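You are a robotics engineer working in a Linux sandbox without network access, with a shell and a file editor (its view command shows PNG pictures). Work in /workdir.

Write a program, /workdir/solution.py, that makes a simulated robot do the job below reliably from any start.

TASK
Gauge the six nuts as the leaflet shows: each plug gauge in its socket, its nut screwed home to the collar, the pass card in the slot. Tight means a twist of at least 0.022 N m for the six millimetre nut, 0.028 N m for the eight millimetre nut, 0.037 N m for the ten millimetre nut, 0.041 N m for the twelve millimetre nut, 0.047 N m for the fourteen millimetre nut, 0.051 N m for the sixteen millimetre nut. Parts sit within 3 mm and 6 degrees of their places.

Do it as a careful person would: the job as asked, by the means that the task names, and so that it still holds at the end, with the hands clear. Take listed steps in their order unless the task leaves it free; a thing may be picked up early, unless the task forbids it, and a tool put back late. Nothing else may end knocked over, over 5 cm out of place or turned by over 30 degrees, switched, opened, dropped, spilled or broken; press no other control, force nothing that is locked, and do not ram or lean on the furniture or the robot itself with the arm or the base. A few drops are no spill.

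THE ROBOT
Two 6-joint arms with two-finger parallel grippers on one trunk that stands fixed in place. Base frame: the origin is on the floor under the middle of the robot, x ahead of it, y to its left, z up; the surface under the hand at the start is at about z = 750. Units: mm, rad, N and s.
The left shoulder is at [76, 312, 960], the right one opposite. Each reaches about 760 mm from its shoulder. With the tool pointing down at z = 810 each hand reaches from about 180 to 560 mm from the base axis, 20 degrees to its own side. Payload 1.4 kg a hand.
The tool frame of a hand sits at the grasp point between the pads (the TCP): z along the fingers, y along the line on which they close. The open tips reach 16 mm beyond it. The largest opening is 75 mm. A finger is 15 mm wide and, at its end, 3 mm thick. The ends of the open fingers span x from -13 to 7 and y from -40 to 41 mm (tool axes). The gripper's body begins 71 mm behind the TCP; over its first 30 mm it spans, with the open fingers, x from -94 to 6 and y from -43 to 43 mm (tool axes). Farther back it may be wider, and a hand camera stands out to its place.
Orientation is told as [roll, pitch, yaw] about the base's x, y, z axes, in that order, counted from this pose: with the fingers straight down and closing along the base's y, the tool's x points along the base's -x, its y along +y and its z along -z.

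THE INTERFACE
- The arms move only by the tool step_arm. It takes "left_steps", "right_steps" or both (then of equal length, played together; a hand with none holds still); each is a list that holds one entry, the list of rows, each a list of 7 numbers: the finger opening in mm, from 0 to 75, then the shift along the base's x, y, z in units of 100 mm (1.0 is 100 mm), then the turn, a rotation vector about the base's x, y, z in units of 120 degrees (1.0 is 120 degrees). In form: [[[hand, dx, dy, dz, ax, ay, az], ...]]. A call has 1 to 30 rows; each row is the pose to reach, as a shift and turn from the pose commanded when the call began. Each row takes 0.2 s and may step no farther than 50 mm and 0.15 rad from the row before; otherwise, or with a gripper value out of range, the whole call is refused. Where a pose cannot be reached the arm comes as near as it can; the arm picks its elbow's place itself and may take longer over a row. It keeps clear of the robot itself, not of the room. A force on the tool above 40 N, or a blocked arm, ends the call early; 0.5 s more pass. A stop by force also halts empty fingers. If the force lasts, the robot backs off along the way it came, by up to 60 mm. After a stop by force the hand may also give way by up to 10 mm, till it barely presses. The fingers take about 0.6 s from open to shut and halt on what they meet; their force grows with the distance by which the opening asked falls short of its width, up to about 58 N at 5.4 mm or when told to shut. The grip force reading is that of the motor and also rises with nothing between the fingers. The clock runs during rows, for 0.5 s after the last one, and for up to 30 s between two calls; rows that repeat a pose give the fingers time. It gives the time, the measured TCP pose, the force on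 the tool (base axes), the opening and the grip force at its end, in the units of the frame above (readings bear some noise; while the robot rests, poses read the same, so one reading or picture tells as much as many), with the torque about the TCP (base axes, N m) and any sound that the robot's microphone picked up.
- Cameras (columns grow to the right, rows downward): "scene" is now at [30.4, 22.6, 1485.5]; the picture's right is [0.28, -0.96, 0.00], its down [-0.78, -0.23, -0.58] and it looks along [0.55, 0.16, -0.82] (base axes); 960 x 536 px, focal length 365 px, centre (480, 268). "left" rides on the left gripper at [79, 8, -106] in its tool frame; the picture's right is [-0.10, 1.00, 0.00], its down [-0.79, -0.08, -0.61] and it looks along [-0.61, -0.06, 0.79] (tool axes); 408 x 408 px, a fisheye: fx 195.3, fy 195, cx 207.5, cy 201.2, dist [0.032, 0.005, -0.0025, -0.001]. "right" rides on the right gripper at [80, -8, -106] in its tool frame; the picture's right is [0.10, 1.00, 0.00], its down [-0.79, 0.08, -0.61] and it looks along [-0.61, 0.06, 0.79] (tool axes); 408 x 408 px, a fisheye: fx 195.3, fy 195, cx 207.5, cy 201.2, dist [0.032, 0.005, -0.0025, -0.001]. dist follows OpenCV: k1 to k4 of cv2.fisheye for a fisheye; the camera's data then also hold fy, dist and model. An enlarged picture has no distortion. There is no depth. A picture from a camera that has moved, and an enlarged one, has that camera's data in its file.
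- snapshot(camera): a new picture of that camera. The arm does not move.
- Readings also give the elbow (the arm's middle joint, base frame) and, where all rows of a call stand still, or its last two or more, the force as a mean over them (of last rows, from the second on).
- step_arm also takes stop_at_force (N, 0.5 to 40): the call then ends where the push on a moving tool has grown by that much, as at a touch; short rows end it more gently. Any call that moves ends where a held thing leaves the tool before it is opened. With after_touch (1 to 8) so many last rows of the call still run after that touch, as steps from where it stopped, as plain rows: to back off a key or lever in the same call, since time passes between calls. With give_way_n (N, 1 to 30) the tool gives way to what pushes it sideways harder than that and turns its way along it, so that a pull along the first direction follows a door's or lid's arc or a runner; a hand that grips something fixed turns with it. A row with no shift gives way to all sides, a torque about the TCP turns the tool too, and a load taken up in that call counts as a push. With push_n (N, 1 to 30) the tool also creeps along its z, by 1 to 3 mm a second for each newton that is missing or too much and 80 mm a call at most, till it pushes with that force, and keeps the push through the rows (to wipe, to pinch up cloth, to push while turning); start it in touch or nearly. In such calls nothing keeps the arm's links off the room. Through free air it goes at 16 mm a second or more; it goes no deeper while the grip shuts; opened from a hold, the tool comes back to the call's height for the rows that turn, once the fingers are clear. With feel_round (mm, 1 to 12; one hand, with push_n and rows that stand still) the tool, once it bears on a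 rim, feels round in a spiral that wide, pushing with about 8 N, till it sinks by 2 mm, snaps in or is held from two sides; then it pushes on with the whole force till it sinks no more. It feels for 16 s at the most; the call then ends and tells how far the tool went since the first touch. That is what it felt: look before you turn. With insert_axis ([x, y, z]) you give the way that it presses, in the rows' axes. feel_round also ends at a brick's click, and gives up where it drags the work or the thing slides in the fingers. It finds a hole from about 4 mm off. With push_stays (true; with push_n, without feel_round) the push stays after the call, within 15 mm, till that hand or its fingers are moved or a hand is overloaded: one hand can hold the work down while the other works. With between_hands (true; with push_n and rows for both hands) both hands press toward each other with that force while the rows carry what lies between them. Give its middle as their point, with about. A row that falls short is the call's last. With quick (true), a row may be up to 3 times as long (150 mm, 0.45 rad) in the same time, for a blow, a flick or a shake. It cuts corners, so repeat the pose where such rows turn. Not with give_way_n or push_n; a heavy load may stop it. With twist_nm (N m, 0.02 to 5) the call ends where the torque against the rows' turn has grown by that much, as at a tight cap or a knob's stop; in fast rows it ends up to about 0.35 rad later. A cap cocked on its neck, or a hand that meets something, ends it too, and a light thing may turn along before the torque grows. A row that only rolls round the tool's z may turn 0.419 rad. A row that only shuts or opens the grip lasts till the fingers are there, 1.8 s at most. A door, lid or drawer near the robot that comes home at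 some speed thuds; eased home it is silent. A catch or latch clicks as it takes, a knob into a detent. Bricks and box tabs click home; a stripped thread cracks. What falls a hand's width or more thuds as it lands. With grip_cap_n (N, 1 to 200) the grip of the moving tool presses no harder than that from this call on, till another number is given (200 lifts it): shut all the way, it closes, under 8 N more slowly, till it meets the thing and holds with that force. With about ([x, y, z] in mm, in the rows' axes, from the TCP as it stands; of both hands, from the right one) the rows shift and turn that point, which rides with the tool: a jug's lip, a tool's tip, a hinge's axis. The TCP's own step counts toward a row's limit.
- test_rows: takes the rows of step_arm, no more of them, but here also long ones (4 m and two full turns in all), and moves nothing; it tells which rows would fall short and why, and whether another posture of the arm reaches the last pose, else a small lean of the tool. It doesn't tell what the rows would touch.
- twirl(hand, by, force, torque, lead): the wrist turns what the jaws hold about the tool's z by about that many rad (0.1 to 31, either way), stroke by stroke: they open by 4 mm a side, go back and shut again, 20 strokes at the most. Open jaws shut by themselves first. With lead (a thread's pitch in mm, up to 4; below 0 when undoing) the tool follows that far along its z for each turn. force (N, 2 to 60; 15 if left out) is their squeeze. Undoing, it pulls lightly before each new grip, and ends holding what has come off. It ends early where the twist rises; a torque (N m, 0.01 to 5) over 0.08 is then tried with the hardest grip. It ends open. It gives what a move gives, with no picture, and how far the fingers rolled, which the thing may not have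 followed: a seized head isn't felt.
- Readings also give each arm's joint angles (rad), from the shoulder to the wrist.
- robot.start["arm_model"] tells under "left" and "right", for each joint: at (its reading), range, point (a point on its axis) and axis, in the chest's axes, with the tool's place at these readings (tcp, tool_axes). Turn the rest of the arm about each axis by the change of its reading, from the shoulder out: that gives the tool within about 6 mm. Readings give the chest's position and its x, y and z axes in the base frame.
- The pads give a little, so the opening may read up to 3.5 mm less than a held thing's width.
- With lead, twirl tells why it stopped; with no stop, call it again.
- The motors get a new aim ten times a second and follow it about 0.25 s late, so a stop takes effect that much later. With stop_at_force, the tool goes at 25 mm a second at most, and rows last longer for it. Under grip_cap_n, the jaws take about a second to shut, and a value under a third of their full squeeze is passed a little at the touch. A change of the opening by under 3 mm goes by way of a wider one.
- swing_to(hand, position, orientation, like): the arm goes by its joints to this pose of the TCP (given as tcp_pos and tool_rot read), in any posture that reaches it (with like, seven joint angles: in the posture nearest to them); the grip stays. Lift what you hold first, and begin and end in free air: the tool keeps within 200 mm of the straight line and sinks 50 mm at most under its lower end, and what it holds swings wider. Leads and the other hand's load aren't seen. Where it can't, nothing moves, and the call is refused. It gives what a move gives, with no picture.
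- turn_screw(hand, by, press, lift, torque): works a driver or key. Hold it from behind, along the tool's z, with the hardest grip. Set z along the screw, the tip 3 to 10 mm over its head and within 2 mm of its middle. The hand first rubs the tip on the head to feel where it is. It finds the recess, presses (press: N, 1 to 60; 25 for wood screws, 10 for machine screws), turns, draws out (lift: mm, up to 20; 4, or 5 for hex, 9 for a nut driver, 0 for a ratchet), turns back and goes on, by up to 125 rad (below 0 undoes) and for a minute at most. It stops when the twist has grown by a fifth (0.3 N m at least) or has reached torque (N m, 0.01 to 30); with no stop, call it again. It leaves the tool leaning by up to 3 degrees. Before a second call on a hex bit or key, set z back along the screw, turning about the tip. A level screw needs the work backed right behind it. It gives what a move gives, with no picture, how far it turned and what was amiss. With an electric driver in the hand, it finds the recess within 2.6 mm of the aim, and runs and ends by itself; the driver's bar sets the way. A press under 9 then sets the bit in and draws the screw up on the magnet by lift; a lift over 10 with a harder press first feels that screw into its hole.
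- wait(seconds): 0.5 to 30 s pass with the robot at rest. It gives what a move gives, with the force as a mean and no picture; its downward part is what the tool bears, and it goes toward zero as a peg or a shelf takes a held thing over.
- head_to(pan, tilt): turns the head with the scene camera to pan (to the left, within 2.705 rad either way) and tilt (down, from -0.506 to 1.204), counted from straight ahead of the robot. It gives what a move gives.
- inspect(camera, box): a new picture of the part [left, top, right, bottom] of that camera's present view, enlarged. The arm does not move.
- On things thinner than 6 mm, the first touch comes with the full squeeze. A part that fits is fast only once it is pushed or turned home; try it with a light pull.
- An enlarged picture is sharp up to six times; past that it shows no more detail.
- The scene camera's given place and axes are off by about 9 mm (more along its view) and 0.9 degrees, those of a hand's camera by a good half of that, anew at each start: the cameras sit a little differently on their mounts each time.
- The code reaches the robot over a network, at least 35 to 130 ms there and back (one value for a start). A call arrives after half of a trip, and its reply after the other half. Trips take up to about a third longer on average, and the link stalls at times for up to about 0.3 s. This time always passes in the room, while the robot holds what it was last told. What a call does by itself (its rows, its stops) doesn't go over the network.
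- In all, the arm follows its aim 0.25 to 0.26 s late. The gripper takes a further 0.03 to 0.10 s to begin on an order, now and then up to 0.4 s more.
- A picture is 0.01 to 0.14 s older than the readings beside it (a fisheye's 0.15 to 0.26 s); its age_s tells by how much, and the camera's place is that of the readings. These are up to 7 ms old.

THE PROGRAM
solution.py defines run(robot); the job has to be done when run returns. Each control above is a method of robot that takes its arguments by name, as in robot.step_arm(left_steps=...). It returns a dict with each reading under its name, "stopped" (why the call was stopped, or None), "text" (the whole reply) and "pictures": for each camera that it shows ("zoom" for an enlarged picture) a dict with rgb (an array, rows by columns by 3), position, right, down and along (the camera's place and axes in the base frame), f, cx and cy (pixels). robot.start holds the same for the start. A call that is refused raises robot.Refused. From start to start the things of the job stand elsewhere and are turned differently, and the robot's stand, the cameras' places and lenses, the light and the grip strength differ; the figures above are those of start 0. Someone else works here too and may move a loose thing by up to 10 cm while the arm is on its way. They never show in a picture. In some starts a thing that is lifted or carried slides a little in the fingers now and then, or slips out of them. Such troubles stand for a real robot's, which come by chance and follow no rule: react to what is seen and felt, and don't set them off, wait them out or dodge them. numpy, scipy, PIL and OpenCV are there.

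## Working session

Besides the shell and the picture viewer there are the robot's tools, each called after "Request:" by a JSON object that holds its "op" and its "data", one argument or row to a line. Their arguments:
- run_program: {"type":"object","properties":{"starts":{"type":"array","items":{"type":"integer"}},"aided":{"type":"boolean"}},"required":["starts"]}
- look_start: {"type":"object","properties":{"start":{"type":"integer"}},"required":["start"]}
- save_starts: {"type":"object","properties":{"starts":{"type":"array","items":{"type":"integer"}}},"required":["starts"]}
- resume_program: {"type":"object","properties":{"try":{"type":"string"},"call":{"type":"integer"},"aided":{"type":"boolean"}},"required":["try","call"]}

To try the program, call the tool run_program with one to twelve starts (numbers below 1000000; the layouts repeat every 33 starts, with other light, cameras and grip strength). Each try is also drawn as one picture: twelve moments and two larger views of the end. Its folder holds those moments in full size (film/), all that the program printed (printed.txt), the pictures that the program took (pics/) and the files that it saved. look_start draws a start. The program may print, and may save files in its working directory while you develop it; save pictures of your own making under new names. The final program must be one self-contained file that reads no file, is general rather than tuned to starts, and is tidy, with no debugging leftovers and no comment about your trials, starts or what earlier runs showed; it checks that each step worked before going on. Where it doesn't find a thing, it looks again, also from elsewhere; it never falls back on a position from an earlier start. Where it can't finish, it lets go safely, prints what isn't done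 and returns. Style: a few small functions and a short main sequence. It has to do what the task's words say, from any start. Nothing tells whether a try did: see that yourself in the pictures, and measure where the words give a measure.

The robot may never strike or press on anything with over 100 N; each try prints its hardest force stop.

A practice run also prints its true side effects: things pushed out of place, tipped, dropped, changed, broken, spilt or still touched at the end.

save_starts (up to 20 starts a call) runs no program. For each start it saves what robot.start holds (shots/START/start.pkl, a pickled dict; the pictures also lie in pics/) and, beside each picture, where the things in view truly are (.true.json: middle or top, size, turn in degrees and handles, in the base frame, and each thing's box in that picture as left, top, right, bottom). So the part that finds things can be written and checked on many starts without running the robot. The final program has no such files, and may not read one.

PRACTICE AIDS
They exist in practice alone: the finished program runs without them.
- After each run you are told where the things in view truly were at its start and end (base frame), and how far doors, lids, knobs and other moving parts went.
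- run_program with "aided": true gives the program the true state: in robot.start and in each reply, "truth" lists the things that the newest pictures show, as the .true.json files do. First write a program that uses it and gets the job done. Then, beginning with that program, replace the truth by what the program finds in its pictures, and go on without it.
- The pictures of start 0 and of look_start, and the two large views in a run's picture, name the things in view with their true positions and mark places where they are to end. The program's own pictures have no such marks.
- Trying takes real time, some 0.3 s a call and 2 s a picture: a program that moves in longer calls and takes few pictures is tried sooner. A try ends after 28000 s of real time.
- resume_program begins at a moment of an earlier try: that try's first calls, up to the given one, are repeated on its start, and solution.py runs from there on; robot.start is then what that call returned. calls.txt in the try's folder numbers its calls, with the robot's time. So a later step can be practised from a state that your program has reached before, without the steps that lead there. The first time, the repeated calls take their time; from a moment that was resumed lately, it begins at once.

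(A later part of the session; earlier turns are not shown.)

Request:
{"op": "run_program", "data": {
  "starts": [45,46,47,48,49,50,51,52,53,54,55]
}}

```text
start 45: the program ran to its end; ended at 2643 s after 1619 calls; force stops 0; side effects: none; picture: runs/025_start45/film.png
truly, at the start (base frame, mm): white plug gauge middle [453.0, 205.0, 793.0], turned -65.0 degrees; yellow plug gauge middle [354.0, 158.0, 794.0], turned -65.0 degrees; red plug gauge middle [404.0, 182.0, 795.0], turned -65.0 degrees; green plug gauge middle [430.0, 256.0, 795.0], turned -65.0 degrees; blue plug gauge middle [330.0, 209.0, 796.0], turned -65.0 degrees; purple plug gauge middle [380.0, 232.0, 796.0], turned -65.0 degrees; green pass card middle [295.0, 162.0, 787.0], turned -65.0 degrees; six millimetre nut middle [346.0, -244.0, 762.0], turned 67.0 degrees; eight millimetre nut middle [411.0, -208.0, 765.0], turned 68.0 degrees; ten millimetre nut middle [464.0, -243.0, 768.0], turned -107.0 degrees; twelve millimetre nut middle [359.0, -211.0, 771.0], turned -107.0 degrees; fourteen millimetre nut middle [396.0, -277.0, 774.0], turned -107.0 degrees; sixteen millimetre nut middle [449.0, -293.0, 777.0], turned -107.0 degrees; first off tray middle [404.0, -252.0, 758.0], turned -107.0 degrees; wooden gauge holder middle [369.0, 197.0, 763.0], turned -65.0 degrees; leaflet middle [667.0, -151.0, 883.0], turned -92.0 degrees
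truly, at the end (base frame, mm): white plug gauge middle [416.0, 40.0, 795.0], turned -88.0 degrees; yellow plug gauge middle [416.0, -15.0, 795.0], turned -91.0 degrees; red plug gauge middle [416.0, -70.0, 796.0], turned -91.0 degrees; green plug gauge middle [476.0, 40.0, 796.0], turned -91.0 degrees; blue plug gauge middle [476.0, -15.0, 797.0], turned -90.0 degrees; purple plug gauge middle [476.0, -70.0, 797.0], turned -91.0 degrees; green pass card middle [446.0, -122.0, 788.0], turned -90.0 degrees; six millimetre nut middle [416.0, 40.0, 834.0], turned 136.0 degrees; eight millimetre nut middle [416.0, -15.0, 837.0], turned 58.0 degrees; ten millimetre nut middle [416.0, -70.0, 840.0], turned -60.0 degrees; twelve millimetre nut middle [476.0, 40.0, 843.0], turned -10.0 degrees; fourteen millimetre nut middle [476.0, -15.0, 846.0], turned 29.0 degrees; sixteen millimetre nut middle [476.0, -70.0, 849.0], turned 27.0 degrees; small open cardboard box middle [453.0, -593.0, 867.0], turned 90.0 degrees; first off tray middle [404.0, -252.0, 758.0], turned -107.0 degrees; wooden gauge holder middle [369.0, 196.0, 763.0], turned -65.0 degrees
1619 All six nuts are gauged.
calls 1619 real 3508

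start 46: the program ran to its end; ended at 2532 s after 1565 calls; force stops 0; side effects: none; picture: runs/025_start46/film.png
truly, at the start (base frame, mm): white plug gauge middle [518.0, 252.0, 793.0], turned -60.0 degrees; yellow plug gauge middle [423.0, 197.0, 794.0], turned -60.0 degrees; red plug gauge middle [471.0, 225.0, 795.0], turned -60.0 degrees; green plug gauge middle [490.0, 301.0, 795.0], turned -60.0 degrees; blue plug gauge middle [395.0, 245.0, 796.0], turned -60.0 degrees; purple plug gauge middle [442.0, 273.0, 796.0], turned -60.0 degrees; green pass card middle [364.0, 195.0, 787.0], turned -60.0 degrees; six millimetre nut middle [410.0, -239.0, 762.0], turned -112.0 degrees; eight millimetre nut middle [496.0, -241.0, 765.0], turned -150.0 degrees; ten millimetre nut middle [531.0, -233.0, 768.0], turned -112.0 degrees; twelve millimetre nut middle [430.0, -191.0, 771.0], turned -112.0 degrees; fourteen millimetre nut middle [446.0, -253.0, 774.0], turned 170.0 degrees; sixteen millimetre nut middle [501.0, -288.0, 777.0], turned 141.0 degrees; small open cardboard box middle [503.0, -543.0, 867.0], turned 90.0 degrees; first off tray middle [471.0, -236.0, 758.0], turned -112.0 degrees; wooden gauge holder middle [435.0, 236.0, 763.0], turned -60.0 degrees
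truly, at the end (base frame, mm): white plug gauge middle [466.0, 90.0, 795.0], turned -93.0 degrees; yellow plug gauge middle [466.0, 35.0, 795.0], turned -90.0 degrees; red plug gauge middle [466.0, -20.0, 796.0], turned -90.0 degrees; green plug gauge middle [526.0, 90.0, 796.0], turned -92.0 degrees; blue plug gauge middle [526.0, 35.0, 797.0], turned -90.0 degrees; purple plug gauge middle [526.0, -20.0, 797.0], turned -91.0 degrees; green pass card middle [496.0, -72.0, 788.0], turned -90.0 degrees; six millimetre nut middle [466.0, 90.0, 834.0], turned -49.0 degrees; eight millimetre nut middle [466.0, 35.0, 837.0], turned -104.0 degrees; ten millimetre nut middle [466.0, -20.0, 840.0], turned -60.0 degrees; twelve millimetre nut middle [526.0, 90.0, 843.0], turned -11.0 degrees; fourteen millimetre nut middle [526.0, 35.0, 846.0], turned -30.0 degrees; sixteen millimetre nut middle [526.0, -20.0, 849.0], turned -92.0 degrees; small open cardboard box middle [503.0, -543.0, 867.0], turned 90.0 degrees; wooden gauge holder middle [435.0, 236.0, 763.0], turned -60.0 degrees; first off tray middle [471.0, -236.0, 758.0], turned -112.0 degrees
1565 All six nuts are gauged.
calls 1565 real 3283

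start 47: the program ran to its end; ended at 263 s after 216 calls; force stops 6, the hardest at 40 N; side effects: none; picture: runs/025_start47/film.png
truly, at the start (base frame, mm): white plug gauge middle [524.0, 203.0, 793.0], turned -74.0 degrees; yellow plug gauge middle [418.0, 172.0, 794.0], turned -74.0 degrees; red plug gauge middle [471.0, 188.0, 795.0], turned -74.0 degrees; green plug gauge middle [508.0, 257.0, 795.0], turned -74.0 degrees; blue plug gauge middle [402.0, 226.0, 796.0], turned -74.0 degrees; purple plug gauge middle [455.0, 242.0, 796.0], turned -74.0 degrees; green pass card middle [360.0, 185.0, 787.0], turned -74.0 degrees; eight millimetre nut middle [543.0, -345.0, 765.0], turned 58.0 degrees; ten millimetre nut middle [525.0, -295.0, 768.0], turned -159.0 degrees; twelve millimetre nut middle [444.0, -262.0, 771.0], turned -122.0 degrees; fourteen millimetre nut middle [463.0, -335.0, 774.0], turned -122.0 degrees; sixteen millimetre nut middle [480.0, -283.0, 777.0], turned 109.0 degrees; first off tray middle [477.0, -313.0, 758.0], turned -122.0 degrees; wooden gauge holder middle [439.0, 208.0, 763.0], turned -74.0 degrees
truly, at the end (base frame, mm): white plug gauge middle [523.0, 204.0, 793.0], turned -74.0 degrees; yellow plug gauge middle [418.0, 172.0, 794.0], turned -74.0 degrees; red plug gauge middle [471.0, 188.0, 795.0], turned -74.0 degrees; green plug gauge middle [507.0, 258.0, 795.0], turned -74.0 degrees; blue plug gauge middle [576.0, -15.0, 797.0], turned -90.0 degrees; purple plug gauge middle [576.0, -70.0, 797.0], turned -30.0 degrees; green pass card middle [360.0, 185.0, 787.0], turned -74.0 degrees; eight millimetre nut middle [543.0, -345.0, 765.0], turned 58.0 degrees; ten millimetre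 nut middle [525.0, -295.0, 768.0], turned -159.0 degrees; twelve millimetre nut middle [444.0, -262.0, 771.0], turned -122.0 degrees; fourteen millimetre nut middle [463.0, -335.0, 774.0], turned -122.0 degrees; sixteen millimetre nut middle [480.0, -283.0, 777.0], turned 109.0 degrees; small open cardboard box middle [553.0, -593.0, 867.0], turned 90.0 degrees; first off tray middle [477.0, -313.0, 758.0], turned -122.0 degrees; wooden gauge holder middle [439.0, 208.0, 763.0], turned -74.0 degrees
173 Mishap: the left arm fell short (stopped in row 2 (left hand): the force on the tool passed its limit at 40 N (the readings are from after the stop); the commanded pose is now the measured one)
176 Mishap: the left arm fell short (stopped in row 2 (left hand): the force on the tool passed its limit at 40 N (the readings are from after the stop); the commanded pose is now the measured one)
179 Mishap: the left arm fell short (stopped in row 2 (left hand): the force on the tool passed its limit at 40 N (the readings are from after the stop); the commanded pose is now the measured one)
181 Mishap: the left arm fell short (stopped in row 2 (left hand): the force on the tool passed its limit at 40 N (the readings are from after the stop); the commanded pose is now the measured one)
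183 Mishap: the left arm fell short (stopped in row 2 (left hand): the force on the tool passed its limit at 40 N (the readings are from after the stop); the commanded pose is now the measured one)
183 Stopped: the M12 gauge could not be fitted
186 Mishap: the left arm fell short (stopped in row 2 (left hand): the force on the tool passed its limit at 40 N (the readings are from after the stop); the commanded pose is now the measured one)
216 Not done: M12 gauge, M10 gauge, M8 gauge, M6 gauge, M12 nut, M14 nut, M16 nut, M6 nut, M8 nut, M10 nut, pass card
calls 216 real 371

start 48: the program ran to its end; ended at 2418 s after 1567 calls; force stops 0; side effects: none; picture: runs/025_start48/film.png
truly, at the start (base frame, mm): white plug gauge middle [536.0, 39.0, 793.0], turned -75.0 degrees; yellow plug gauge middle [430.0, 10.0, 794.0], turned -75.0 degrees; red plug gauge middle [483.0, 24.0, 795.0], turned -75.0 degrees; green plug gauge middle [522.0, 93.0, 795.0], turned -75.0 degrees; blue plug gauge middle [416.0, 64.0, 796.0], turned -75.0 degrees; purple plug gauge middle [469.0, 79.0, 796.0], turned -75.0 degrees; green pass card middle [373.0, 24.0, 787.0], turned -75.0 degrees; six millimetre nut middle [407.0, -426.0, 762.0], turned -46.0 degrees; eight millimetre nut middle [507.0, -410.0, 765.0], turned 61.0 degrees; ten millimetre nut middle [544.0, -416.0, 768.0], turned -118.0 degrees; twelve millimetre nut middle [447.0, -364.0, 771.0], turned -118.0 degrees; fourteen millimetre nut middle [462.0, -412.0, 774.0], turned 61.0 degrees; sixteen millimetre nut middle [519.0, -462.0, 777.0], turned -118.0 degrees; first off tray middle [483.0, -413.0, 758.0], turned -118.0 degrees; small open cardboard box middle [553.0, -693.0, 867.0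], turned 90.0 degrees; wooden gauge holder middle [452.0, 45.0, 763.0], turned -75.0 degrees
truly, at the end (base frame, mm): white plug gauge middle [516.0, -60.0, 795.0], turned -90.0 degrees; yellow plug gauge middle [516.0, -115.0, 795.0], turned -87.0 degrees; red plug gauge middle [516.0, -170.0, 796.0], turned -89.0 degrees; green plug gauge middle [576.0, -60.0, 796.0], turned -91.0 degrees; blue plug gauge middle [576.0, -115.0, 797.0], turned -92.0 degrees; purple plug gauge middle [576.0, -170.0, 797.0], turned -91.0 degrees; green pass card middle [546.0, -222.0, 788.0], turned -90.0 degrees; six millimetre nut middle [516.0, -60.0, 834.0], turned 120.0 degrees; eight millimetre nut middle [516.0, -115.0, 837.0], turned 123.0 degrees; ten millimetre nut middle [516.0, -170.0, 840.0], turned -74.0 degrees; twelve millimetre nut middle [576.0, -60.0, 843.0], turned -11.0 degrees; fourteen millimetre nut middle [576.0, -115.0, 846.0], turned -167.0 degrees; sixteen millimetre nut middle [576.0, -170.0, 849.0], turned 13.0 degrees; first off tray middle [483.0, -413.0, 758.0], turned -118.0 degrees; small open cardboard box middle [553.0, -693.0, 867.0], turned 90.0 degrees
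1567 All six nuts are gauged.
calls 1567 real 3133

start 49: the program ran to its end; ended at 2473 s after 1573 calls; force stops 0; side effects: none; picture: runs/025_start49/film.png
truly, at the start (base frame, mm): white plug gauge middle [541.0, 127.0, 793.0], turned -107.0 degrees; yellow plug gauge middle [436.0, 159.0, 794.0], turned -107.0 degrees; red plug gauge middle [488.0, 143.0, 795.0], turned -107.0 degrees; green plug gauge middle [557.0, 181.0, 795.0], turned -107.0 degrees; blue plug gauge middle [452.0, 213.0, 796.0], turned -107.0 degrees; purple plug gauge middle [505.0, 197.0, 796.0], turned -107.0 degrees; green pass card middle [394.0, 201.0, 787.0], turned -107.0 degrees; six millimetre nut middle [375.0, -368.0, 762.0], turned 13.0 degrees; eight millimetre nut middle [420.0, -321.0, 765.0], turned -82.0 degrees; ten millimetre nut middle [492.0, -312.0, 768.0], turned 8.0 degrees; twelve millimetre nut middle [380.0, -318.0, 771.0], turned 64.0 degrees; fourteen millimetre nut middle [419.0, -388.0, 774.0], turned -27.0 degrees; sixteen millimetre nut middle [482.0, -364.0, 777.0], turned -82.0 degrees; first off tray middle [424.0, -346.0, 758.0], turned -82.0 degrees; wooden gauge holder middle [473.0, 177.0, 763.0], turned -107.0 degrees
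truly, at the end (base frame, mm): white plug gauge middle [516.0, -10.0, 795.0], turned -87.0 degrees; yellow plug gauge middle [516.0, -65.0, 795.0], turned -94.0 degrees; red plug gauge middle [516.0, -120.0, 796.0], turned -88.0 degrees; green plug gauge middle [576.0, -10.0, 796.0], turned -151.0 degrees; blue plug gauge middle [576.0, -65.0, 797.0], turned -150.0 degrees; purple plug gauge middle [576.0, -120.0, 797.0], turned -150.0 degrees; green pass card middle [546.0, -172.0, 788.0], turned -90.0 degrees; six millimetre nut middle [516.0, -10.0, 834.0], turned 62.0 degrees; eight millimetre nut middle [516.0, -65.0, 837.0], turned -4.0 degrees; ten millimetre nut middle [516.0, -120.0, 840.0], turned 48.0 degrees; twelve millimetre nut middle [576.0, -10.0, 843.0], turned -129.0 degrees; fourteen millimetre nut middle [576.0, -65.0, 846.0], turned -150.0 degrees; sixteen millimetre nut middle [576.0, -120.0, 849.0], turned 73.0 degrees; first off tray middle [424.0, -346.0, 758.0], turned -82.0 degrees; small open cardboard box middle [553.0, -643.0, 867.0], turned 90.0 degrees
1573 All six nuts are gauged.
calls 1573 real 3232

start 50: the program ran to its end; ended at 2911 s after 1839 calls; force stops 0; side effects: none; picture: runs/025_start50/film.png
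truly, at the start (base frame, mm): white plug gauge middle [573.0, 79.0, 793.0], turned -123.0 degrees; yellow plug gauge middle [481.0, 139.0, 794.0], turned -123.0 degrees; red plug gauge middle [527.0, 109.0, 795.0], turned -123.0 degrees; green plug gauge middle [604.0, 125.0, 795.0], turned -123.0 degrees; blue plug gauge middle [512.0, 186.0, 796.0], turned -123.0 degrees; purple plug gauge middle [558.0, 156.0, 796.0], turned -123.0 degrees; green pass card middle [453.0, 191.0, 787.0], turned -123.0 degrees; eight millimetre nut middle [484.0, -348.0, 765.0], turned -33.0 degrees; ten millimetre nut middle [533.0, -290.0, 768.0], turned -57.0 degrees; twelve millimetre nut middle [441.0, -350.0, 771.0], turned -57.0 degrees; fourteen millimetre nut middle [509.0, -385.0, 774.0], turned -168.0 degrees; sixteen millimetre nut middle [572.0, -328.0, 777.0], turned -95.0 degrees; small open cardboard box middle [553.0, -643.0, 867.0], turned 90.0 degrees; first off tray middle [501.0, -342.0, 758.0], turned -57.0 degrees; wooden gauge holder middle [522.0, 146.0, 763.0], turned -123.0 degrees
truly, at the end (base frame, mm): white plug gauge middle [516.0, -10.0, 795.0], turned -151.0 degrees; yellow plug gauge middle [516.0, -65.0, 795.0], turned -150.0 degrees; red plug gauge middle [516.0, -120.0, 796.0], turned -151.0 degrees; blue plug gauge middle [576.0, -65.0, 797.0], turned -150.0 degrees; green pass card middle [498.0, 154.0, 778.0], turned -119.0 degrees; eight millimetre nut middle [516.0, -65.0, 837.0], turned 59.0 degrees; ten millimetre nut middle [516.0, -120.0, 840.0], turned -15.0 degrees; twelve millimetre nut middle [576.0, -10.0, 843.0], turned 49.0 degrees; fourteen millimetre nut middle [576.0, -65.0, 846.0], turned 31.0 degrees; sixteen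 millimetre nut middle [576.0, -120.0, 849.0], turned 14.0 degrees; wooden gauge holder middle [522.0, 146.0, 763.0], turned -123.0 degrees; parts scoop middle [850.0, 380.0, 771.0], turned 90.0 degrees
1794 Mishap: the pass card does not go in
1798 Mishap: the right arm fell short (out of reach)
1802 Mishap: the right arm fell short (out of reach)
1805 Mishap: the right arm fell short (out of reach)
1808 Mishap: the right arm fell short (out of reach)
1808 Stopped: the pass card could not be fitted
1811 Mishap: the right arm fell short (out of reach)
1836 Mishap: the holder is not where it was
1839 Mishap: the right arm fell short (out of reach)
1839 Not done: pass card
calls 1839 real 3892

start 51: the program ran to its end; ended at 2557 s after 1582 calls; force stops 0; side effects: none; picture: runs/025_start51/film.png
truly, at the start (base frame, mm): white plug gauge middle [512.0, 149.0, 793.0], turned -80.0 degrees; yellow plug gauge middle [404.0, 130.0, 794.0], turned -80.0 degrees; red plug gauge middle [458.0, 140.0, 795.0], turned -80.0 degrees; green plug gauge middle [503.0, 204.0, 795.0], turned -80.0 degrees; blue plug gauge middle [394.0, 185.0, 796.0], turned -80.0 degrees; purple plug gauge middle [448.0, 195.0, 796.0], turned -80.0 degrees; green pass card middle [348.0, 149.0, 787.0], turned -80.0 degrees; six millimetre nut middle [391.0, -352.0, 762.0], turned -14.0 degrees; eight millimetre nut middle [408.0, -262.0, 765.0], turned 171.0 degrees; ten millimetre nut middle [478.0, -269.0, 768.0], turned -81.0 degrees; twelve millimetre nut middle [370.0, -286.0, 771.0], turned -81.0 degrees; fourteen millimetre nut middle [445.0, -338.0, 774.0], turned -65.0 degrees; sixteen millimetre nut middle [486.0, -321.0, 777.0], turned -81.0 degrees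; first off tray middle [428.0, -303.0, 758.0], turned -81.0 degrees; wooden gauge holder middle [429.0, 163.0, 763.0], turned -80.0 degrees; leaflet middle [720.0, -172.0, 883.0], turned -85.0 degrees
truly, at the end (base frame, mm): white plug gauge middle [466.0, -10.0, 795.0], turned -90.0 degrees; yellow plug gauge middle [466.0, -65.0, 795.0], turned -88.0 degrees; red plug gauge middle [466.0, -120.0, 796.0], turned -92.0 degrees; green plug gauge middle [526.0, -10.0, 796.0], turned -91.0 degrees; blue plug gauge middle [526.0, -64.0, 797.0], turned -90.0 degrees; purple plug gauge middle [526.0, -120.0, 797.0], turned -31.0 degrees; green pass card middle [496.0, -172.0, 788.0], turned -90.0 degrees; six millimetre nut middle [466.0, -10.0, 834.0], turned 122.0 degrees; eight millimetre nut middle [466.0, -65.0, 837.0], turned -133.0 degrees; ten millimetre nut middle [466.0, -120.0, 840.0], turned -3.0 degrees; twelve millimetre nut middle [526.0, -10.0, 843.0], turned 49.0 degrees; fourteen millimetre nut middle [526.0, -64.0, 846.0], turned 91.0 degrees; sixteen millimetre nut middle [526.0, -120.0, 849.0], turned 74.0 degrees; small open cardboard box middle [503.0, -643.0, 867.0], turned 90.0 degrees; first off tray middle [428.0, -304.0, 758.0], turned -81.0 degrees
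1582 All six nuts are gauged.
calls 1582 real 3437

start 52: the program ran to its end; ended at 2587 s after 1587 calls; force stops 0; side effects: none; picture: runs/025_start52/film.png
truly, at the start (base frame, mm): white plug gauge middle [547.0, 206.0, 793.0], turned -77.0 degrees; yellow plug gauge middle [440.0, 181.0, 794.0], turned -77.0 degrees; red plug gauge middle [494.0, 193.0, 795.0], turned -77.0 degrees; green plug gauge middle [534.0, 261.0, 795.0], turned -77.0 degrees; blue plug gauge middle [427.0, 235.0, 796.0], turned -77.0 degrees; purple plug gauge middle [481.0, 248.0, 796.0], turned -77.0 degrees; green pass card middle [383.0, 196.0, 787.0], turned -77.0 degrees; six millimetre nut middle [453.0, -208.0, 762.0], turned 122.0 degrees; eight millimetre nut middle [431.0, -225.0, 765.0], turned -145.0 degrees; ten millimetre nut middle [488.0, -215.0, 768.0], turned -67.0 degrees; twelve millimetre nut middle [380.0, -279.0, 771.0], turned 128.0 degrees; fourteen millimetre nut middle [458.0, -285.0, 774.0], turned -67.0 degrees; sixteen millimetre nut middle [508.0, -263.0, 777.0], turned -67.0 degrees; small open cardboard box middle [503.0, -543.0, 867.0], turned 90.0 degrees; first off tray middle [448.0, -261.0, 758.0], turned -67.0 degrees; wooden gauge holder middle [463.0, 215.0, 763.0], turned -77.0 degrees
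truly, at the end (base frame, mm): white plug gauge middle [466.0, 90.0, 795.0], turned -91.0 degrees; yellow plug gauge middle [466.0, 35.0, 795.0], turned -90.0 degrees; red plug gauge middle [466.0, -20.0, 796.0], turned -90.0 degrees; green plug gauge middle [526.0, 90.0, 796.0], turned -91.0 degrees; blue plug gauge middle [526.0, 35.0, 797.0], turned -91.0 degrees; purple plug gauge middle [526.0, -20.0, 797.0], turned -91.0 degrees; green pass card middle [496.0, -72.0, 788.0], turned -90.0 degrees; six millimetre nut middle [466.0, 90.0, 834.0], turned -179.0 degrees; eight millimetre nut middle [466.0, 35.0, 837.0], turned -46.0 degrees; ten millimetre nut middle [466.0, -20.0, 840.0], turned -1.0 degrees; twelve millimetre nut middle [526.0, 90.0, 843.0], turned -117.0 degrees; fourteen millimetre nut middle [526.0, 35.0, 846.0], turned 89.0 degrees; sixteen millimetre nut middle [526.0, -20.0, 849.0], turned 89.0 degrees; small open cardboard box middle [503.0, -543.0, 867.0], turned 90.0 degrees; first off tray middle [448.0, -261.0, 758.0], turned -67.0 degrees
1587 All six nuts are gauged.
calls 1587 real 3483

start 53: the program ran to its end; ended at 2610 s after 1568 calls; force stops 0; side effects: none; picture: runs/025_start53/film.png
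truly, at the start (base frame, mm): white plug gauge middle [440.0, 203.0, 793.0], turned -65.0 degrees; yellow plug gauge middle [340.0, 158.0, 794.0], turned -65.0 degrees; red plug gauge middle [390.0, 181.0, 795.0], turned -65.0 degrees; green plug gauge middle [417.0, 254.0, 795.0], turned -65.0 degrees; blue plug gauge middle [317.0, 209.0, 796.0], turned -65.0 degrees; purple plug gauge middle [367.0, 231.0, 796.0], turned -65.0 degrees; green pass card middle [281.0, 162.0, 787.0], turned -65.0 degrees; six millimetre nut middle [460.0, -253.0, 762.0], turned -63.0 degrees; eight millimetre nut middle [399.0, -204.0, 765.0], turned -118.0 degrees; ten millimetre nut middle [423.0, -208.0, 768.0], turned -144.0 degrees; twelve millimetre nut middle [350.0, -178.0, 771.0], turned -118.0 degrees; fourteen millimetre nut middle [365.0, -237.0, 774.0], turned -44.0 degrees; sixteen millimetre nut middle [423.0, -276.0, 777.0], turned -118.0 degrees; wooden gauge holder middle [356.0, 196.0, 763.0], turned -65.0 degrees; small open cardboard box middle [453.0, -543.0, 867.0], turned 90.0 degrees; first off tray middle [387.0, -227.0, 758.0], turned -118.0 degrees
truly, at the end (base frame, mm): white plug gauge middle [416.0, 90.0, 795.0], turned -90.0 degrees; yellow plug gauge middle [416.0, 35.0, 795.0], turned -90.0 degrees; red plug gauge middle [416.0, -20.0, 796.0], turned -87.0 degrees; green plug gauge middle [476.0, 90.0, 796.0], turned -92.0 degrees; blue plug gauge middle [476.0, 35.0, 797.0], turned -90.0 degrees; purple plug gauge middle [476.0, -20.0, 797.0], turned -90.0 degrees; green pass card middle [446.0, -72.0, 788.0], turned -90.0 degrees; six millimetre nut middle [416.0, 90.0, 834.0], turned 15.0 degrees; eight millimetre nut middle [416.0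, 35.0, 837.0], turned -45.0 degrees; ten millimetre nut middle [416.0, -20.0, 840.0], turned -102.0 degrees; twelve millimetre nut middle [476.0, 90.0, 843.0], turned -11.0 degrees; fourteen millimetre nut middle [476.0, 35.0, 846.0], turned 106.0 degrees; sixteen millimetre nut middle [476.0, -20.0, 849.0], turned 30.0 degrees; small open cardboard box middle [453.0, -543.0, 867.0], turned 90.0 degrees; first off tray middle [387.0, -227.0, 758.0], turned -118.0 degrees; wooden gauge holder middle [356.0, 195.0, 763.0], turned -65.0 degrees
1568 All six nuts are gauged.
calls 1568 real 3422

start 54: the program ran to its end; ended at 17 s after 14 calls; force stops 0; side effects: none; picture: runs/025_start54/film.png
truly, at the start (base frame, mm): white plug gauge middle [477.0, 64.0, 793.0], turned -101.0 degrees; yellow plug gauge middle [369.0, 85.0, 794.0], turned -101.0 degrees; red plug gauge middle [423.0, 75.0, 795.0], turned -101.0 degrees; green plug gauge middle [488.0, 119.0, 795.0], turned -101.0 degrees; blue plug gauge middle [380.0, 140.0, 796.0], turned -101.0 degrees; purple plug gauge middle [434.0, 129.0, 796.0], turned -101.0 degrees; green pass card middle [323.0, 123.0, 787.0], turned -101.0 degrees; six millimetre nut middle [339.0, -454.0, 762.0], turned -70.0 degrees; eight millimetre nut middle [373.0, -386.0, 765.0], turned -70.0 degrees; ten millimetre nut middle [424.0, -367.0, 768.0], turned -70.0 degrees; twelve millimetre nut middle [321.0, -405.0, 771.0], turned -70.0 degrees; fourteen millimetre nut middle [376.0, -427.0, 774.0], turned -92.0 degrees; sixteen millimetre nut middle [442.0, -427.0, 777.0], turned 172.0 degrees; first off tray middle [382.0, -410.0, 758.0], turned -70.0 degrees; leaflet middle [652.0, -64.0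, 883.0], turned -87.0 degrees; wooden gauge holder middle [404.0, 107.0, 763.0], turned -101.0 degrees
truly, at the end (base frame, mm): white plug gauge middle [477.0, 64.0, 793.0], turned -101.0 degrees; yellow plug gauge middle [369.0, 85.0, 794.0], turned -101.0 degrees; red plug gauge middle [423.0, 75.0, 795.0], turned -101.0 degrees; green plug gauge middle [488.0, 119.0, 795.0], turned -101.0 degrees; blue plug gauge middle [380.0, 140.0, 796.0], turned -101.0 degrees; purple plug gauge middle [434.0, 129.0, 796.0], turned -101.0 degrees; green pass card middle [323.0, 123.0, 787.0], turned -101.0 degrees; six millimetre nut middle [339.0, -454.0, 762.0], turned -70.0 degrees; eight millimetre nut middle [373.0, -386.0, 765.0], turned -70.0 degrees; ten millimetre nut middle [424.0, -367.0, 768.0], turned -70.0 degrees; twelve millimetre nut middle [321.0, -405.0, 771.0], turned -70.0 degrees; fourteen millimetre nut middle [376.0, -427.0, 774.0], turned -92.0 degrees; sixteen millimetre nut middle [442.0, -427.0, 777.0], turned 172.0 degrees; first off tray middle [382.0, -410.0, 758.0], turned -70.0 degrees; small open cardboard box middle [503.0, -693.0, 867.0], turned 90.0 degrees
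14 Stopped: the fixture was not found
14 Not done: M16 gauge, M14 gauge, M12 gauge, M10 gauge, M8 gauge, M6 gauge, M12 nut, M14 nut, M16 nut, M6 nut, M8 nut, M10 nut, pass card
calls 14 real 34

start 55: the program ran to its end; ended at 2479 s after 1559 calls; force stops 0; side effects: none; picture: runs/025_start55/film.png
truly, at the start (base frame, mm): white plug gauge middle [515.0, 182.0, 793.0], turned -93.0 degrees; yellow plug gauge middle [405.0, 188.0, 794.0], turned -93.0 degrees; red plug gauge middle [460.0, 185.0, 795.0], turned -93.0 degrees; green plug gauge middle [518.0, 238.0, 795.0], turned -93.0 degrees; blue plug gauge middle [408.0, 244.0, 796.0], turned -93.0 degrees; purple plug gauge middle [463.0, 241.0, 796.0], turned -93.0 degrees; green pass card middle [355.0, 218.0, 787.0], turned -93.0 degrees; six millimetre nut middle [417.0, -237.0, 762.0], turned 99.0 degrees; eight millimetre nut middle [396.0, -211.0, 765.0], turned 68.0 degrees; ten millimetre nut middle [327.0, -253.0, 768.0], turned -73.0 degrees; twelve millimetre nut middle [469.0, -245.0, 771.0], turned -146.0 degrees; fourteen millimetre nut middle [358.0, -204.0, 774.0], turned 164.0 degrees; sixteen millimetre nut middle [370.0, -278.0, 777.0], turned -133.0 degrees; first off tray middle [407.0, -250.0, 758.0], turned -111.0 degrees; wooden gauge holder middle [437.0, 214.0, 763.0], turned -93.0 degrees; leaflet middle [729.0, -61.0, 883.0], turned -85.0 degrees
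truly, at the end (base frame, mm): white plug gauge middle [466.0, 40.0, 795.0], turned -91.0 degrees; yellow plug gauge middle [466.0, -15.0, 795.0], turned -91.0 degrees; red plug gauge middle [466.0, -70.0, 796.0], turned -90.0 degrees; green plug gauge middle [526.0, 40.0, 796.0], turned -92.0 degrees; blue plug gauge middle [526.0, -15.0, 797.0], turned -91.0 degrees; purple plug gauge middle [526.0, -70.0, 797.0], turned -91.0 degrees; green pass card middle [496.0, -122.0, 788.0], turned -90.0 degrees; six millimetre nut middle [466.0, 40.0, 834.0], turned -165.0 degrees; eight millimetre nut middle [466.0, -15.0, 837.0], turned 118.0 degrees; ten millimetre nut middle [466.0, -70.0, 840.0], turned 0.0 degrees; twelve millimetre nut middle [526.0, 40.0, 843.0], turned -71.0 degrees; fourteen millimetre nut middle [526.0, -15.0, 846.0], turned -31.0 degrees; sixteen millimetre nut middle [526.0, -70.0, 849.0], turned 29.0 degrees; small open cardboard box middle [503.0, -593.0, 867.0], turned 90.0 degrees; first off tray middle [407.0, -250.0, 758.0], turned -111.0 degrees; wooden gauge holder middle [436.0, 214.0, 763.0], turned -93.0 degrees
1559 All six nuts are gauged.
calls 1559 real 3225
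```

```bash
cd /workdir; echo == 47; sed -n '/PLAN M12 gauge/,$p' runs/025_start47/dbg.txt | cut -c1-200 | head -60; grep PLAN runs/025_start47/dbg.txt; echo == 50; sed -n '/PLAN M10 nut/,$p' runs/025_start50/dbg.txt | grep -v stroke | cut -c1-230 | tail -90
```

```text
== 47
131 PLAN M12 gauge left lean 24 h 52 calls 1 t 163.4
135   sight l holder [-2.7 -1.4 -0.0 0.3 0.1 -0.1] q0.84 n262
135     refit M12 gauge q0.84 [-0.1 0.2 0.0 -0.0 0.1 -0.2] at [498.2 251.1 795.4] 
139   settle 4 [0.5 -0.5 -0.9 0.0 -0.1 -0.0] trim [-2.3 -5.9 1.9 -0.8 3.1 1.1]
142   sight l holder [0.0 0.6 0.2 0.1 -0.0 0.0] q0.83 n226
142     refit M12 gauge q0.84 [-0.1 -0.0 -0.0 0.0 0.1 -0.4] at [498.2 251.1 795.4] 
150   settle 7 [-0.8 -0.5 -1.1 -0.0 0.2 -0.0] trim [-1.5 -3.8 -7.1 7.4 3.1 2.1]
151   grip (0, 60) gap 16.2 [0.2 -0.1 0.4 -0.0 -0.1 -0.0]
155   rise 35 [-2.6 0.3 -0.1 0.0 0.5 0.1] gap 16.2
159     refit M12 gauge q0.88 [0.4 0.5 -0.1 -0.1 -1.2 0.0] at [566.8 32.9 938.6] 
159   sight l fixture [3.2 -1.9 -0.1 -0.3 -0.4 0.1] q0.82 n345
163   settle 4 [-1.0 -0.7 -1.1 0.0 0.2 -0.1] trim [-0.9 10.9 -22.2 10.8 -1.7 -1.0]
167     refit M12 gauge q0.94 [-0.0 -0.3 -0.2 -0.1 0.1 0.0] at [561.0 37.3 832.5] 
167   sight l fixture [6.5 0.5 -1.1 -0.1 0.4 0.0] q0.81 n361
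173   TEXT stopped in row 2 (left hand): the force on the tool passed its limit at 40 N (the readings are from after the stop); the commanded pose is now the measured one ['stops so far: 1, the hardes
173 Mishap: the left arm fell short (stopped in row 2 (left hand): the force on the tool passed its limit at 40 N (the readings are from after the stop); the commanded pose is now the measured one)
173 WITHDRAW []
174   TEXT None ['stops so far: 1, the hardest at 40 N']
175   TEXT None ['stops so far: 1, the hardest at 40 N']
176   TEXT stopped in row 2 (left hand): the force on the tool passed its limit at 40 N (the readings are from after the stop); the commanded pose is now the measured one ['stops so far: 2, the hardes
176 Mishap: the left arm fell short (stopped in row 2 (left hand): the force on the tool passed its limit at 40 N (the readings are from after the stop); the commanded pose is now the measured one)
176 WITHDRAW []
177   TEXT None ['stops so far: 2, the hardest at 40 N']
178   TEXT None ['stops so far: 2, the hardest at 40 N']
179   TEXT stopped in row 2 (left hand): the force on the tool passed its limit at 40 N (the readings are from after the stop); the commanded pose is now the measured one ['stops so far: 3, the hardes
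179 Mishap: the left arm fell short (stopped in row 2 (left hand): the force on the tool passed its limit at 40 N (the readings are from after the stop); the commanded pose is now the measured one)
179 WITHDRAW []
180   TEXT None ['stops so far: 3, the hardest at 40 N']
181   TEXT stopped in row 2 (left hand): the force on the tool passed its limit at 40 N (the readings are from after the stop); the commanded pose is now the measured one ['stops so far: 4, the hardes
181 Mishap: the left arm fell short (stopped in row 2 (left hand): the force on the tool passed its limit at 40 N (the readings are from after the stop); the commanded pose is now the measured one)
181 WITHDRAW []
182   TEXT None ['stops so far: 4, the hardest at 40 N']
183   TEXT stopped in row 2 (left hand): the force on the tool passed its limit at 40 N (the readings are from after the stop); the commanded pose is now the measured one ['stops so far: 5, the hardes
183 Mishap: the left arm fell short (stopped in row 2 (left hand): the force on the tool passed its limit at 40 N (the readings are from after the stop); the commanded pose is now the measured one)
183 Stopped: the M12 gauge could not be fitted
183 WITHDRAW []
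183 WITHDRAW []
184   TEXT None ['stops so far: 5, the hardest at 40 N']
185   TEXT None ['stops so far: 5, the hardest at 40 N']
186   TEXT stopped in row 2 (left hand): the force on the tool passed its limit at 40 N (the readings are from after the stop); the commanded pose is now the measured one ['stops so far: 6, the hardes
186 Mishap: the left arm fell short (stopped in row 2 (left hand): the force on the tool passed its limit at 40 N (the readings are from after the stop); the commanded pose is now the measured one)
187   TEXT None ['stops so far: 6, the hardest at 40 N']
188   TEXT None ['stops so far: 6, the hardest at 40 N']
189   TEXT None ['stops so far: 6, the hardest at 40 N']
190   TEXT None ['stops so far: 6, the hardest at 40 N']
190   settle 3 [-0.3 -0.1 -0.3 -0.1 0.0 0.1] trim [7.0 9.1 -2.5 22.2 1.4 -9.7]
191   TEXT None ['stops so far: 6, the hardest at 40 N']
193     refit M12 gauge q0.90 [0.3 -0.4 1.0 -0.0 -0.5 0.0] at [504.1 247.6 833.0] 
193   sight l holder [-6.8 -1.2 0.7 0.2 0.3 -0.0] q0.84 n232
194   TEXT None ['stops so far: 6, the hardest at 40 N']
195   TEXT None ['stops so far: 6, the hardest at 40 N']
196   TEXT None ['stops so far: 6, the hardest at 40 N']
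197   TEXT None ['stops so far: 6, the hardest at 40 N']
198   TEXT None ['stops so far: 6, the hardest at 40 N']
199   TEXT None ['stops so far: 6, the hardest at 40 N']
200   TEXT None ['stops so far: 6, the hardest at 40 N']
201   TEXT None ['stops so far: 6, the hardest at 40 N']
202   TEXT None ['stops so far: 6, the hardest at 40 N']
203   TEXT None ['stops so far: 6, the hardest at 40 N']
204   TEXT None ['stops so far: 6, the hardest at 40 N']
26 PLAN M16 gauge left lean 40 h 46 calls 1 t 35.7
80 PLAN M14 gauge left lean 32 h 52 calls 1 t 108.3
131 PLAN M12 gauge left lean 24 h 52 calls 1 t 163.4
== 50
1557     refit M10 nut q0.85 [0.2 -0.1 0.1 0.0 -0.0 -46.8] at [527.2 -115.2 839.8] 
1557   THREAD_LEFT 0.22
1562   settle 5 [-0.1 -0.4 -0.5 -0.1 -0.0 -0.2] trim [1.8 -13.0 8.6 2.5 -4.6 -5.0]
1563   grip (0, 6.0) gap 16.7 [-0.9 0.0 1.8 0.1 0.1 0.0]
1565   grip (30.72,) gap 30.8 [0.2 -0.2 -0.4 0.0 -0.3 0.0]
1568   sight r fixture [0.0 -1.1 -0.2 0.0 -0.0 0.1] q0.89 n338
1568     refit M10 gauge q0.77 [0.1 0.0 -0.1 0.0 0.2 1.4] at [527.2 -115.4 795.3] 
1568     refit M10 nut q0.93 [0.0 0.1 0.0 0.0 0.0 1.0] at [527.3 -115.4 839.8] 
1568   THREAD_LEFT 0.23
1571   rise 25 [-0.5 -0.1 0.6 0.0 -0.2 0.1] gap 30.8
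1572 PLAN pass card right lean 44 h 50 calls 1 t 2574.0
1577   sight r holder [2.3 -0.3 0.1 -0.1 0.2 0.0] q0.82 n276
1577     refit pass card q0.88 [-0.2 0.4 0.0 0.3 0.2 0.3] at [461.0 194.2 787.0] 
1579   settle 2 [-1.1 0.7 1.3 0.1 0.0 0.0] trim [-0.8 -4.7 11.5 -6.7 4.7 -2.3]
1582   sight r holder [0.6 0.2 -0.5 -0.0 0.1 -0.0] q0.84 n245
1582     refit pass card q0.81 [0.1 0.0 0.0 0.0 -0.0 0.4] at [461.0 194.3 787.0] 
1590   settle 7 [0.7 0.2 2.2 -0.1 -0.1 -0.1] trim [3.8 -6.1 0.7 2.6 -3.6 -5.2]
1591   grip (0, 60) gap 3.0 [0.2 0.9 1.8 0.0 0.2 -0.0]
1596   rise 35 [-0.2 0.5 2.1 0.1 0.1 0.2] gap 3.0
1601     refit pass card q0.91 [0.3 -0.5 0.4 -0.1 -0.7 0.1] at [559.1 -161.2 931.0] 
1601   sight r fixture [0.7 5.3 4.8 -0.2 -0.3 0.4] q0.92 n340
1604   settle 3 [0.9 0.7 1.1 0.1 -0.5 0.1] trim [1.8 -17.8 17.3 -14.3 -3.3 -1.3]
1608     refit pass card q0.94 [-0.0 0.1 0.0 0.0 0.1 0.1] at [550.0 -167.9 826.9] 
1608   sight r fixture [1.6 8.5 0.1 0.1 0.1 0.2] q0.82 n451
1615   settle 7 [3.7 1.3 1.1 0.9 -1.1 0.3] trim [4.8 14.0 -1.8 22.8 -12.6 -6.3]
1619   lower 4 [19.0 3.9 45.2 0.6 -6.2 0.3] lag [-26.1 -5.5 -29.2]
1620   rise -7 [-4.2 -0.4 -1.9 -0.1 1.6 -0.3] gap 3.0
1627   settle 7 [-6.0 0.9 -6.5 0.1 1.2 0.1] trim [1.3 28.0 -28.0 28.0 -8.4 -1.5]
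1631     refit pass card q0.92 [0.3 0.1 0.0 -0.0 -0.8 -0.0] at [521.1 -171.1 814.4] 
1631   sight r fixture [8.2 29.7 1.5 0.4 0.1 0.1] q0.72 n458
1638   settle 7 [-33.7 -3.9 -8.1 -0.2 0.3 0.1] trim [-2.2 28.0 -28.0 28.0 -14.0 1.9]
1643   lower 5 [-26.8 -0.7 36.9 1.2 -1.5 -0.5] lag [-6.1 -4.6 -39.3]
1647   rise 2 [-0.3 -0.2 3.1 -0.5 -0.2 -0.2] gap 3.0
1654   settle 7 [-36.6 -2.1 -14.5 0.5 1.0 0.0] trim [0.4 28.0 -28.0 28.0 -13.4 4.8]
1657     refit pass card q0.83 [-0.0 -0.0 -0.2 -0.0 -0.1 -0.0] at [521.3 -169.2 812.2] 
1657   sight r fixture [-0.0 -0.8 0.0 -0.1 0.0 -0.2] q0.89 n410
1664   settle 7 [-33.2 -2.0 -9.3 0.5 0.5 -0.1] trim [3.5 28.0 -28.0 28.0 -9.7 4.3]
1671   lower 7 [-30.6 -0.5 23.7 1.1 0.3 -0.3] lag [-1.4 -1.7 -28.9]
1673   rise 15 [-4.7 -0.1 -1.3 0.1 -0.5 0.3] gap 3.0
1680   settle 7 [-34.8 -3.0 -13.3 0.0 0.8 -0.1] trim [3.4 28.0 -28.0 28.0 -8.5 2.1]
1684     refit pass card q0.88 [-0.2 -0.3 0.2 -0.0 0.6 -0.0] at [519.4 -170.7 812.7] 
1684   sight r fixture [0.8 3.2 1.0 -0.1 0.1 -0.0] q0.90 n410
1691   settle 7 [-33.9 -3.1 -9.1 0.0 0.4 0.0] trim [2.1 28.0 -28.0 28.0 -5.0 3.3]
1697   lower 6 [-29.5 -0.6 21.9 0.9 -0.1 -0.5] lag [-3.9 -2.0 -26.9]
1703   rise 17 [-9.2 -0.5 -9.8 -0.2 1.6 0.0] gap 3.0
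1710   settle 7 [-43.5 -1.7 -22.6 -0.3 2.9 -0.0] trim [-0.8 28.0 -28.0 28.0 -9.8 1.6]
1714     refit pass card q0.84 [-0.0 0.5 -0.1 -0.1 -0.1 0.0] at [527.4 -167.9 812.3] 
1714   sight r fixture [-6.7 -13.2 -5.8 2.3 -0.3 -2.2] q0.89 n432
1721   settle 7 [-32.5 -4.0 -8.0 -0.1 -0.5 0.1] trim [1.1 28.0 -28.0 28.0 -8.9 -6.3]
1729   lower 8 [-30.7 -1.2 23.7 0.9 -0.1 -0.6] lag [-3.3 -2.2 -27.7]
1735   rise 15 [-7.1 -0.3 -7.8 -0.2 1.2 0.2] gap 3.0
1742   settle 7 [-33.0 -3.9 -12.0 -0.1 -0.2 -0.2] trim [1.3 28.0 -28.0 28.0 -7.8 6.1]
1746     refit pass card q0.89 [-0.1 -0.2 0.2 -0.0 0.2 0.0] at [529.9 -170.3 818.0] 
1746   sight r fixture [-2.8 -5.3 -1.3 -0.4 0.1 0.2] q0.88 n425
1753   settle 7 [-27.3 -3.0 -3.5 -0.0 1.0 -0.4] trim [0.5 28.0 -28.0 28.0 -25.6 4.5]
1757   lower 4 [-25.5 -1.6 33.8 0.5 0.2 0.0] lag [0.4 -3.5 -29.4]
1762   rise 5 [-4.8 -0.9 -8.3 -0.5 1.1 -0.0] gap 3.0
1769   settle 7 [-29.0 -3.4 -14.5 -0.5 1.2 0.1] trim [3.4 28.0 -28.0 28.0 -6.8 0.4]
1773     refit pass card q0.78 [-0.0 -0.0 -0.1 -0.0 -0.0 -0.0] at [524.6 -172.4 812.3] 
1773   sight r fixture [1.1 3.6 -0.8 0.3 -0.1 -0.1] q0.89 n445
1780   settle 7 [-30.2 -1.9 -8.3 -0.0 0.1 0.2] trim [-0.6 28.0 -28.0 28.0 -20.7 -3.2]
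1788   lower 8 [-24.5 -0.7 23.3 1.0 -0.7 -0.4] lag [-5.0 -5.3 -29.6]
1794   rise 16 [-6.7 -0.1 -6.1 0.2 0.8 -0.0] gap 3.0
1794 Mishap: the pass card does not go in
1794 WITHDRAW []
1798   TEXT None ['right hand out of reach, approached as far as the arm can: row 1 (row 1: joint 4 at its end (1 is at the shoulder); short by 9.0 mm and 0.017 rad)']
1798 Mishap: the right arm fell short (out of reach)
1798 WITHDRAW []
1802   TEXT None ['right hand out of reach, approached as far as the arm can: row 2 (row 2: joint 4 at its end (1 is at the shoulder); short by 7.0 mm and 0.0 rad)']
1802 Mishap: the right arm fell short (out of reach)
1802 WITHDRAW []
1805   TEXT None ['right hand out of reach, approached as far as the arm can: row 1 (row 1: joint 4 at its end (1 is at the shoulder); short by 7.0 mm and 0.0 rad)']
1805 Mishap: the right arm fell short (out of reach)
1805 WITHDRAW []
1808   TEXT None ['right hand out of reach, approached as far as the arm can: row 1 (row 1: joint 4 at its end (1 is at the shoulder); short by 4.0 mm and 0.035 rad)']
1808 Mishap: the right arm fell short (out of reach)
1808 Stopped: the pass card could not be fitted
1808 WITHDRAW []
1811   TEXT None ['right hand out of reach, approached as far as the arm can: row 1 (row 1: joint 4 at its end (1 is at the shoulder); short by 9.0 mm and 0.017 rad)']
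1811 Mishap: the right arm fell short (out of reach)
1819   settle 7 [-8.2 -9.0 18.8 2.2 -2.3 -0.1] trim [-2.3 26.5 -28.0 26.5 9.1 4.8]
1825   sight FAILED the holder is not where it was
1834   lower 9 [-18.8 -20.9 -2.1 -2.4 2.3 -0.1] lag [4.4 3.4 13.1]
1836   grip (14,) gap 14.1 [-5.8 -5.9 -12.7 -1.8 1.9 -0.0]
1836 Mishap: the holder is not where it was
1836 WITHDRAW []
1838   grip (24.1,) gap 23.9 [-1.3 -1.2 -14.0 -0.6 0.7 0.0]
1839   TEXT None ['right hand out of reach, approached as far as the arm can: row 1 (row 1: the arm is stretched; short by 24.0 mm and 0.087 rad)']
1839 Mishap: the right arm fell short (out of reach)
1839 Not done: pass card
```

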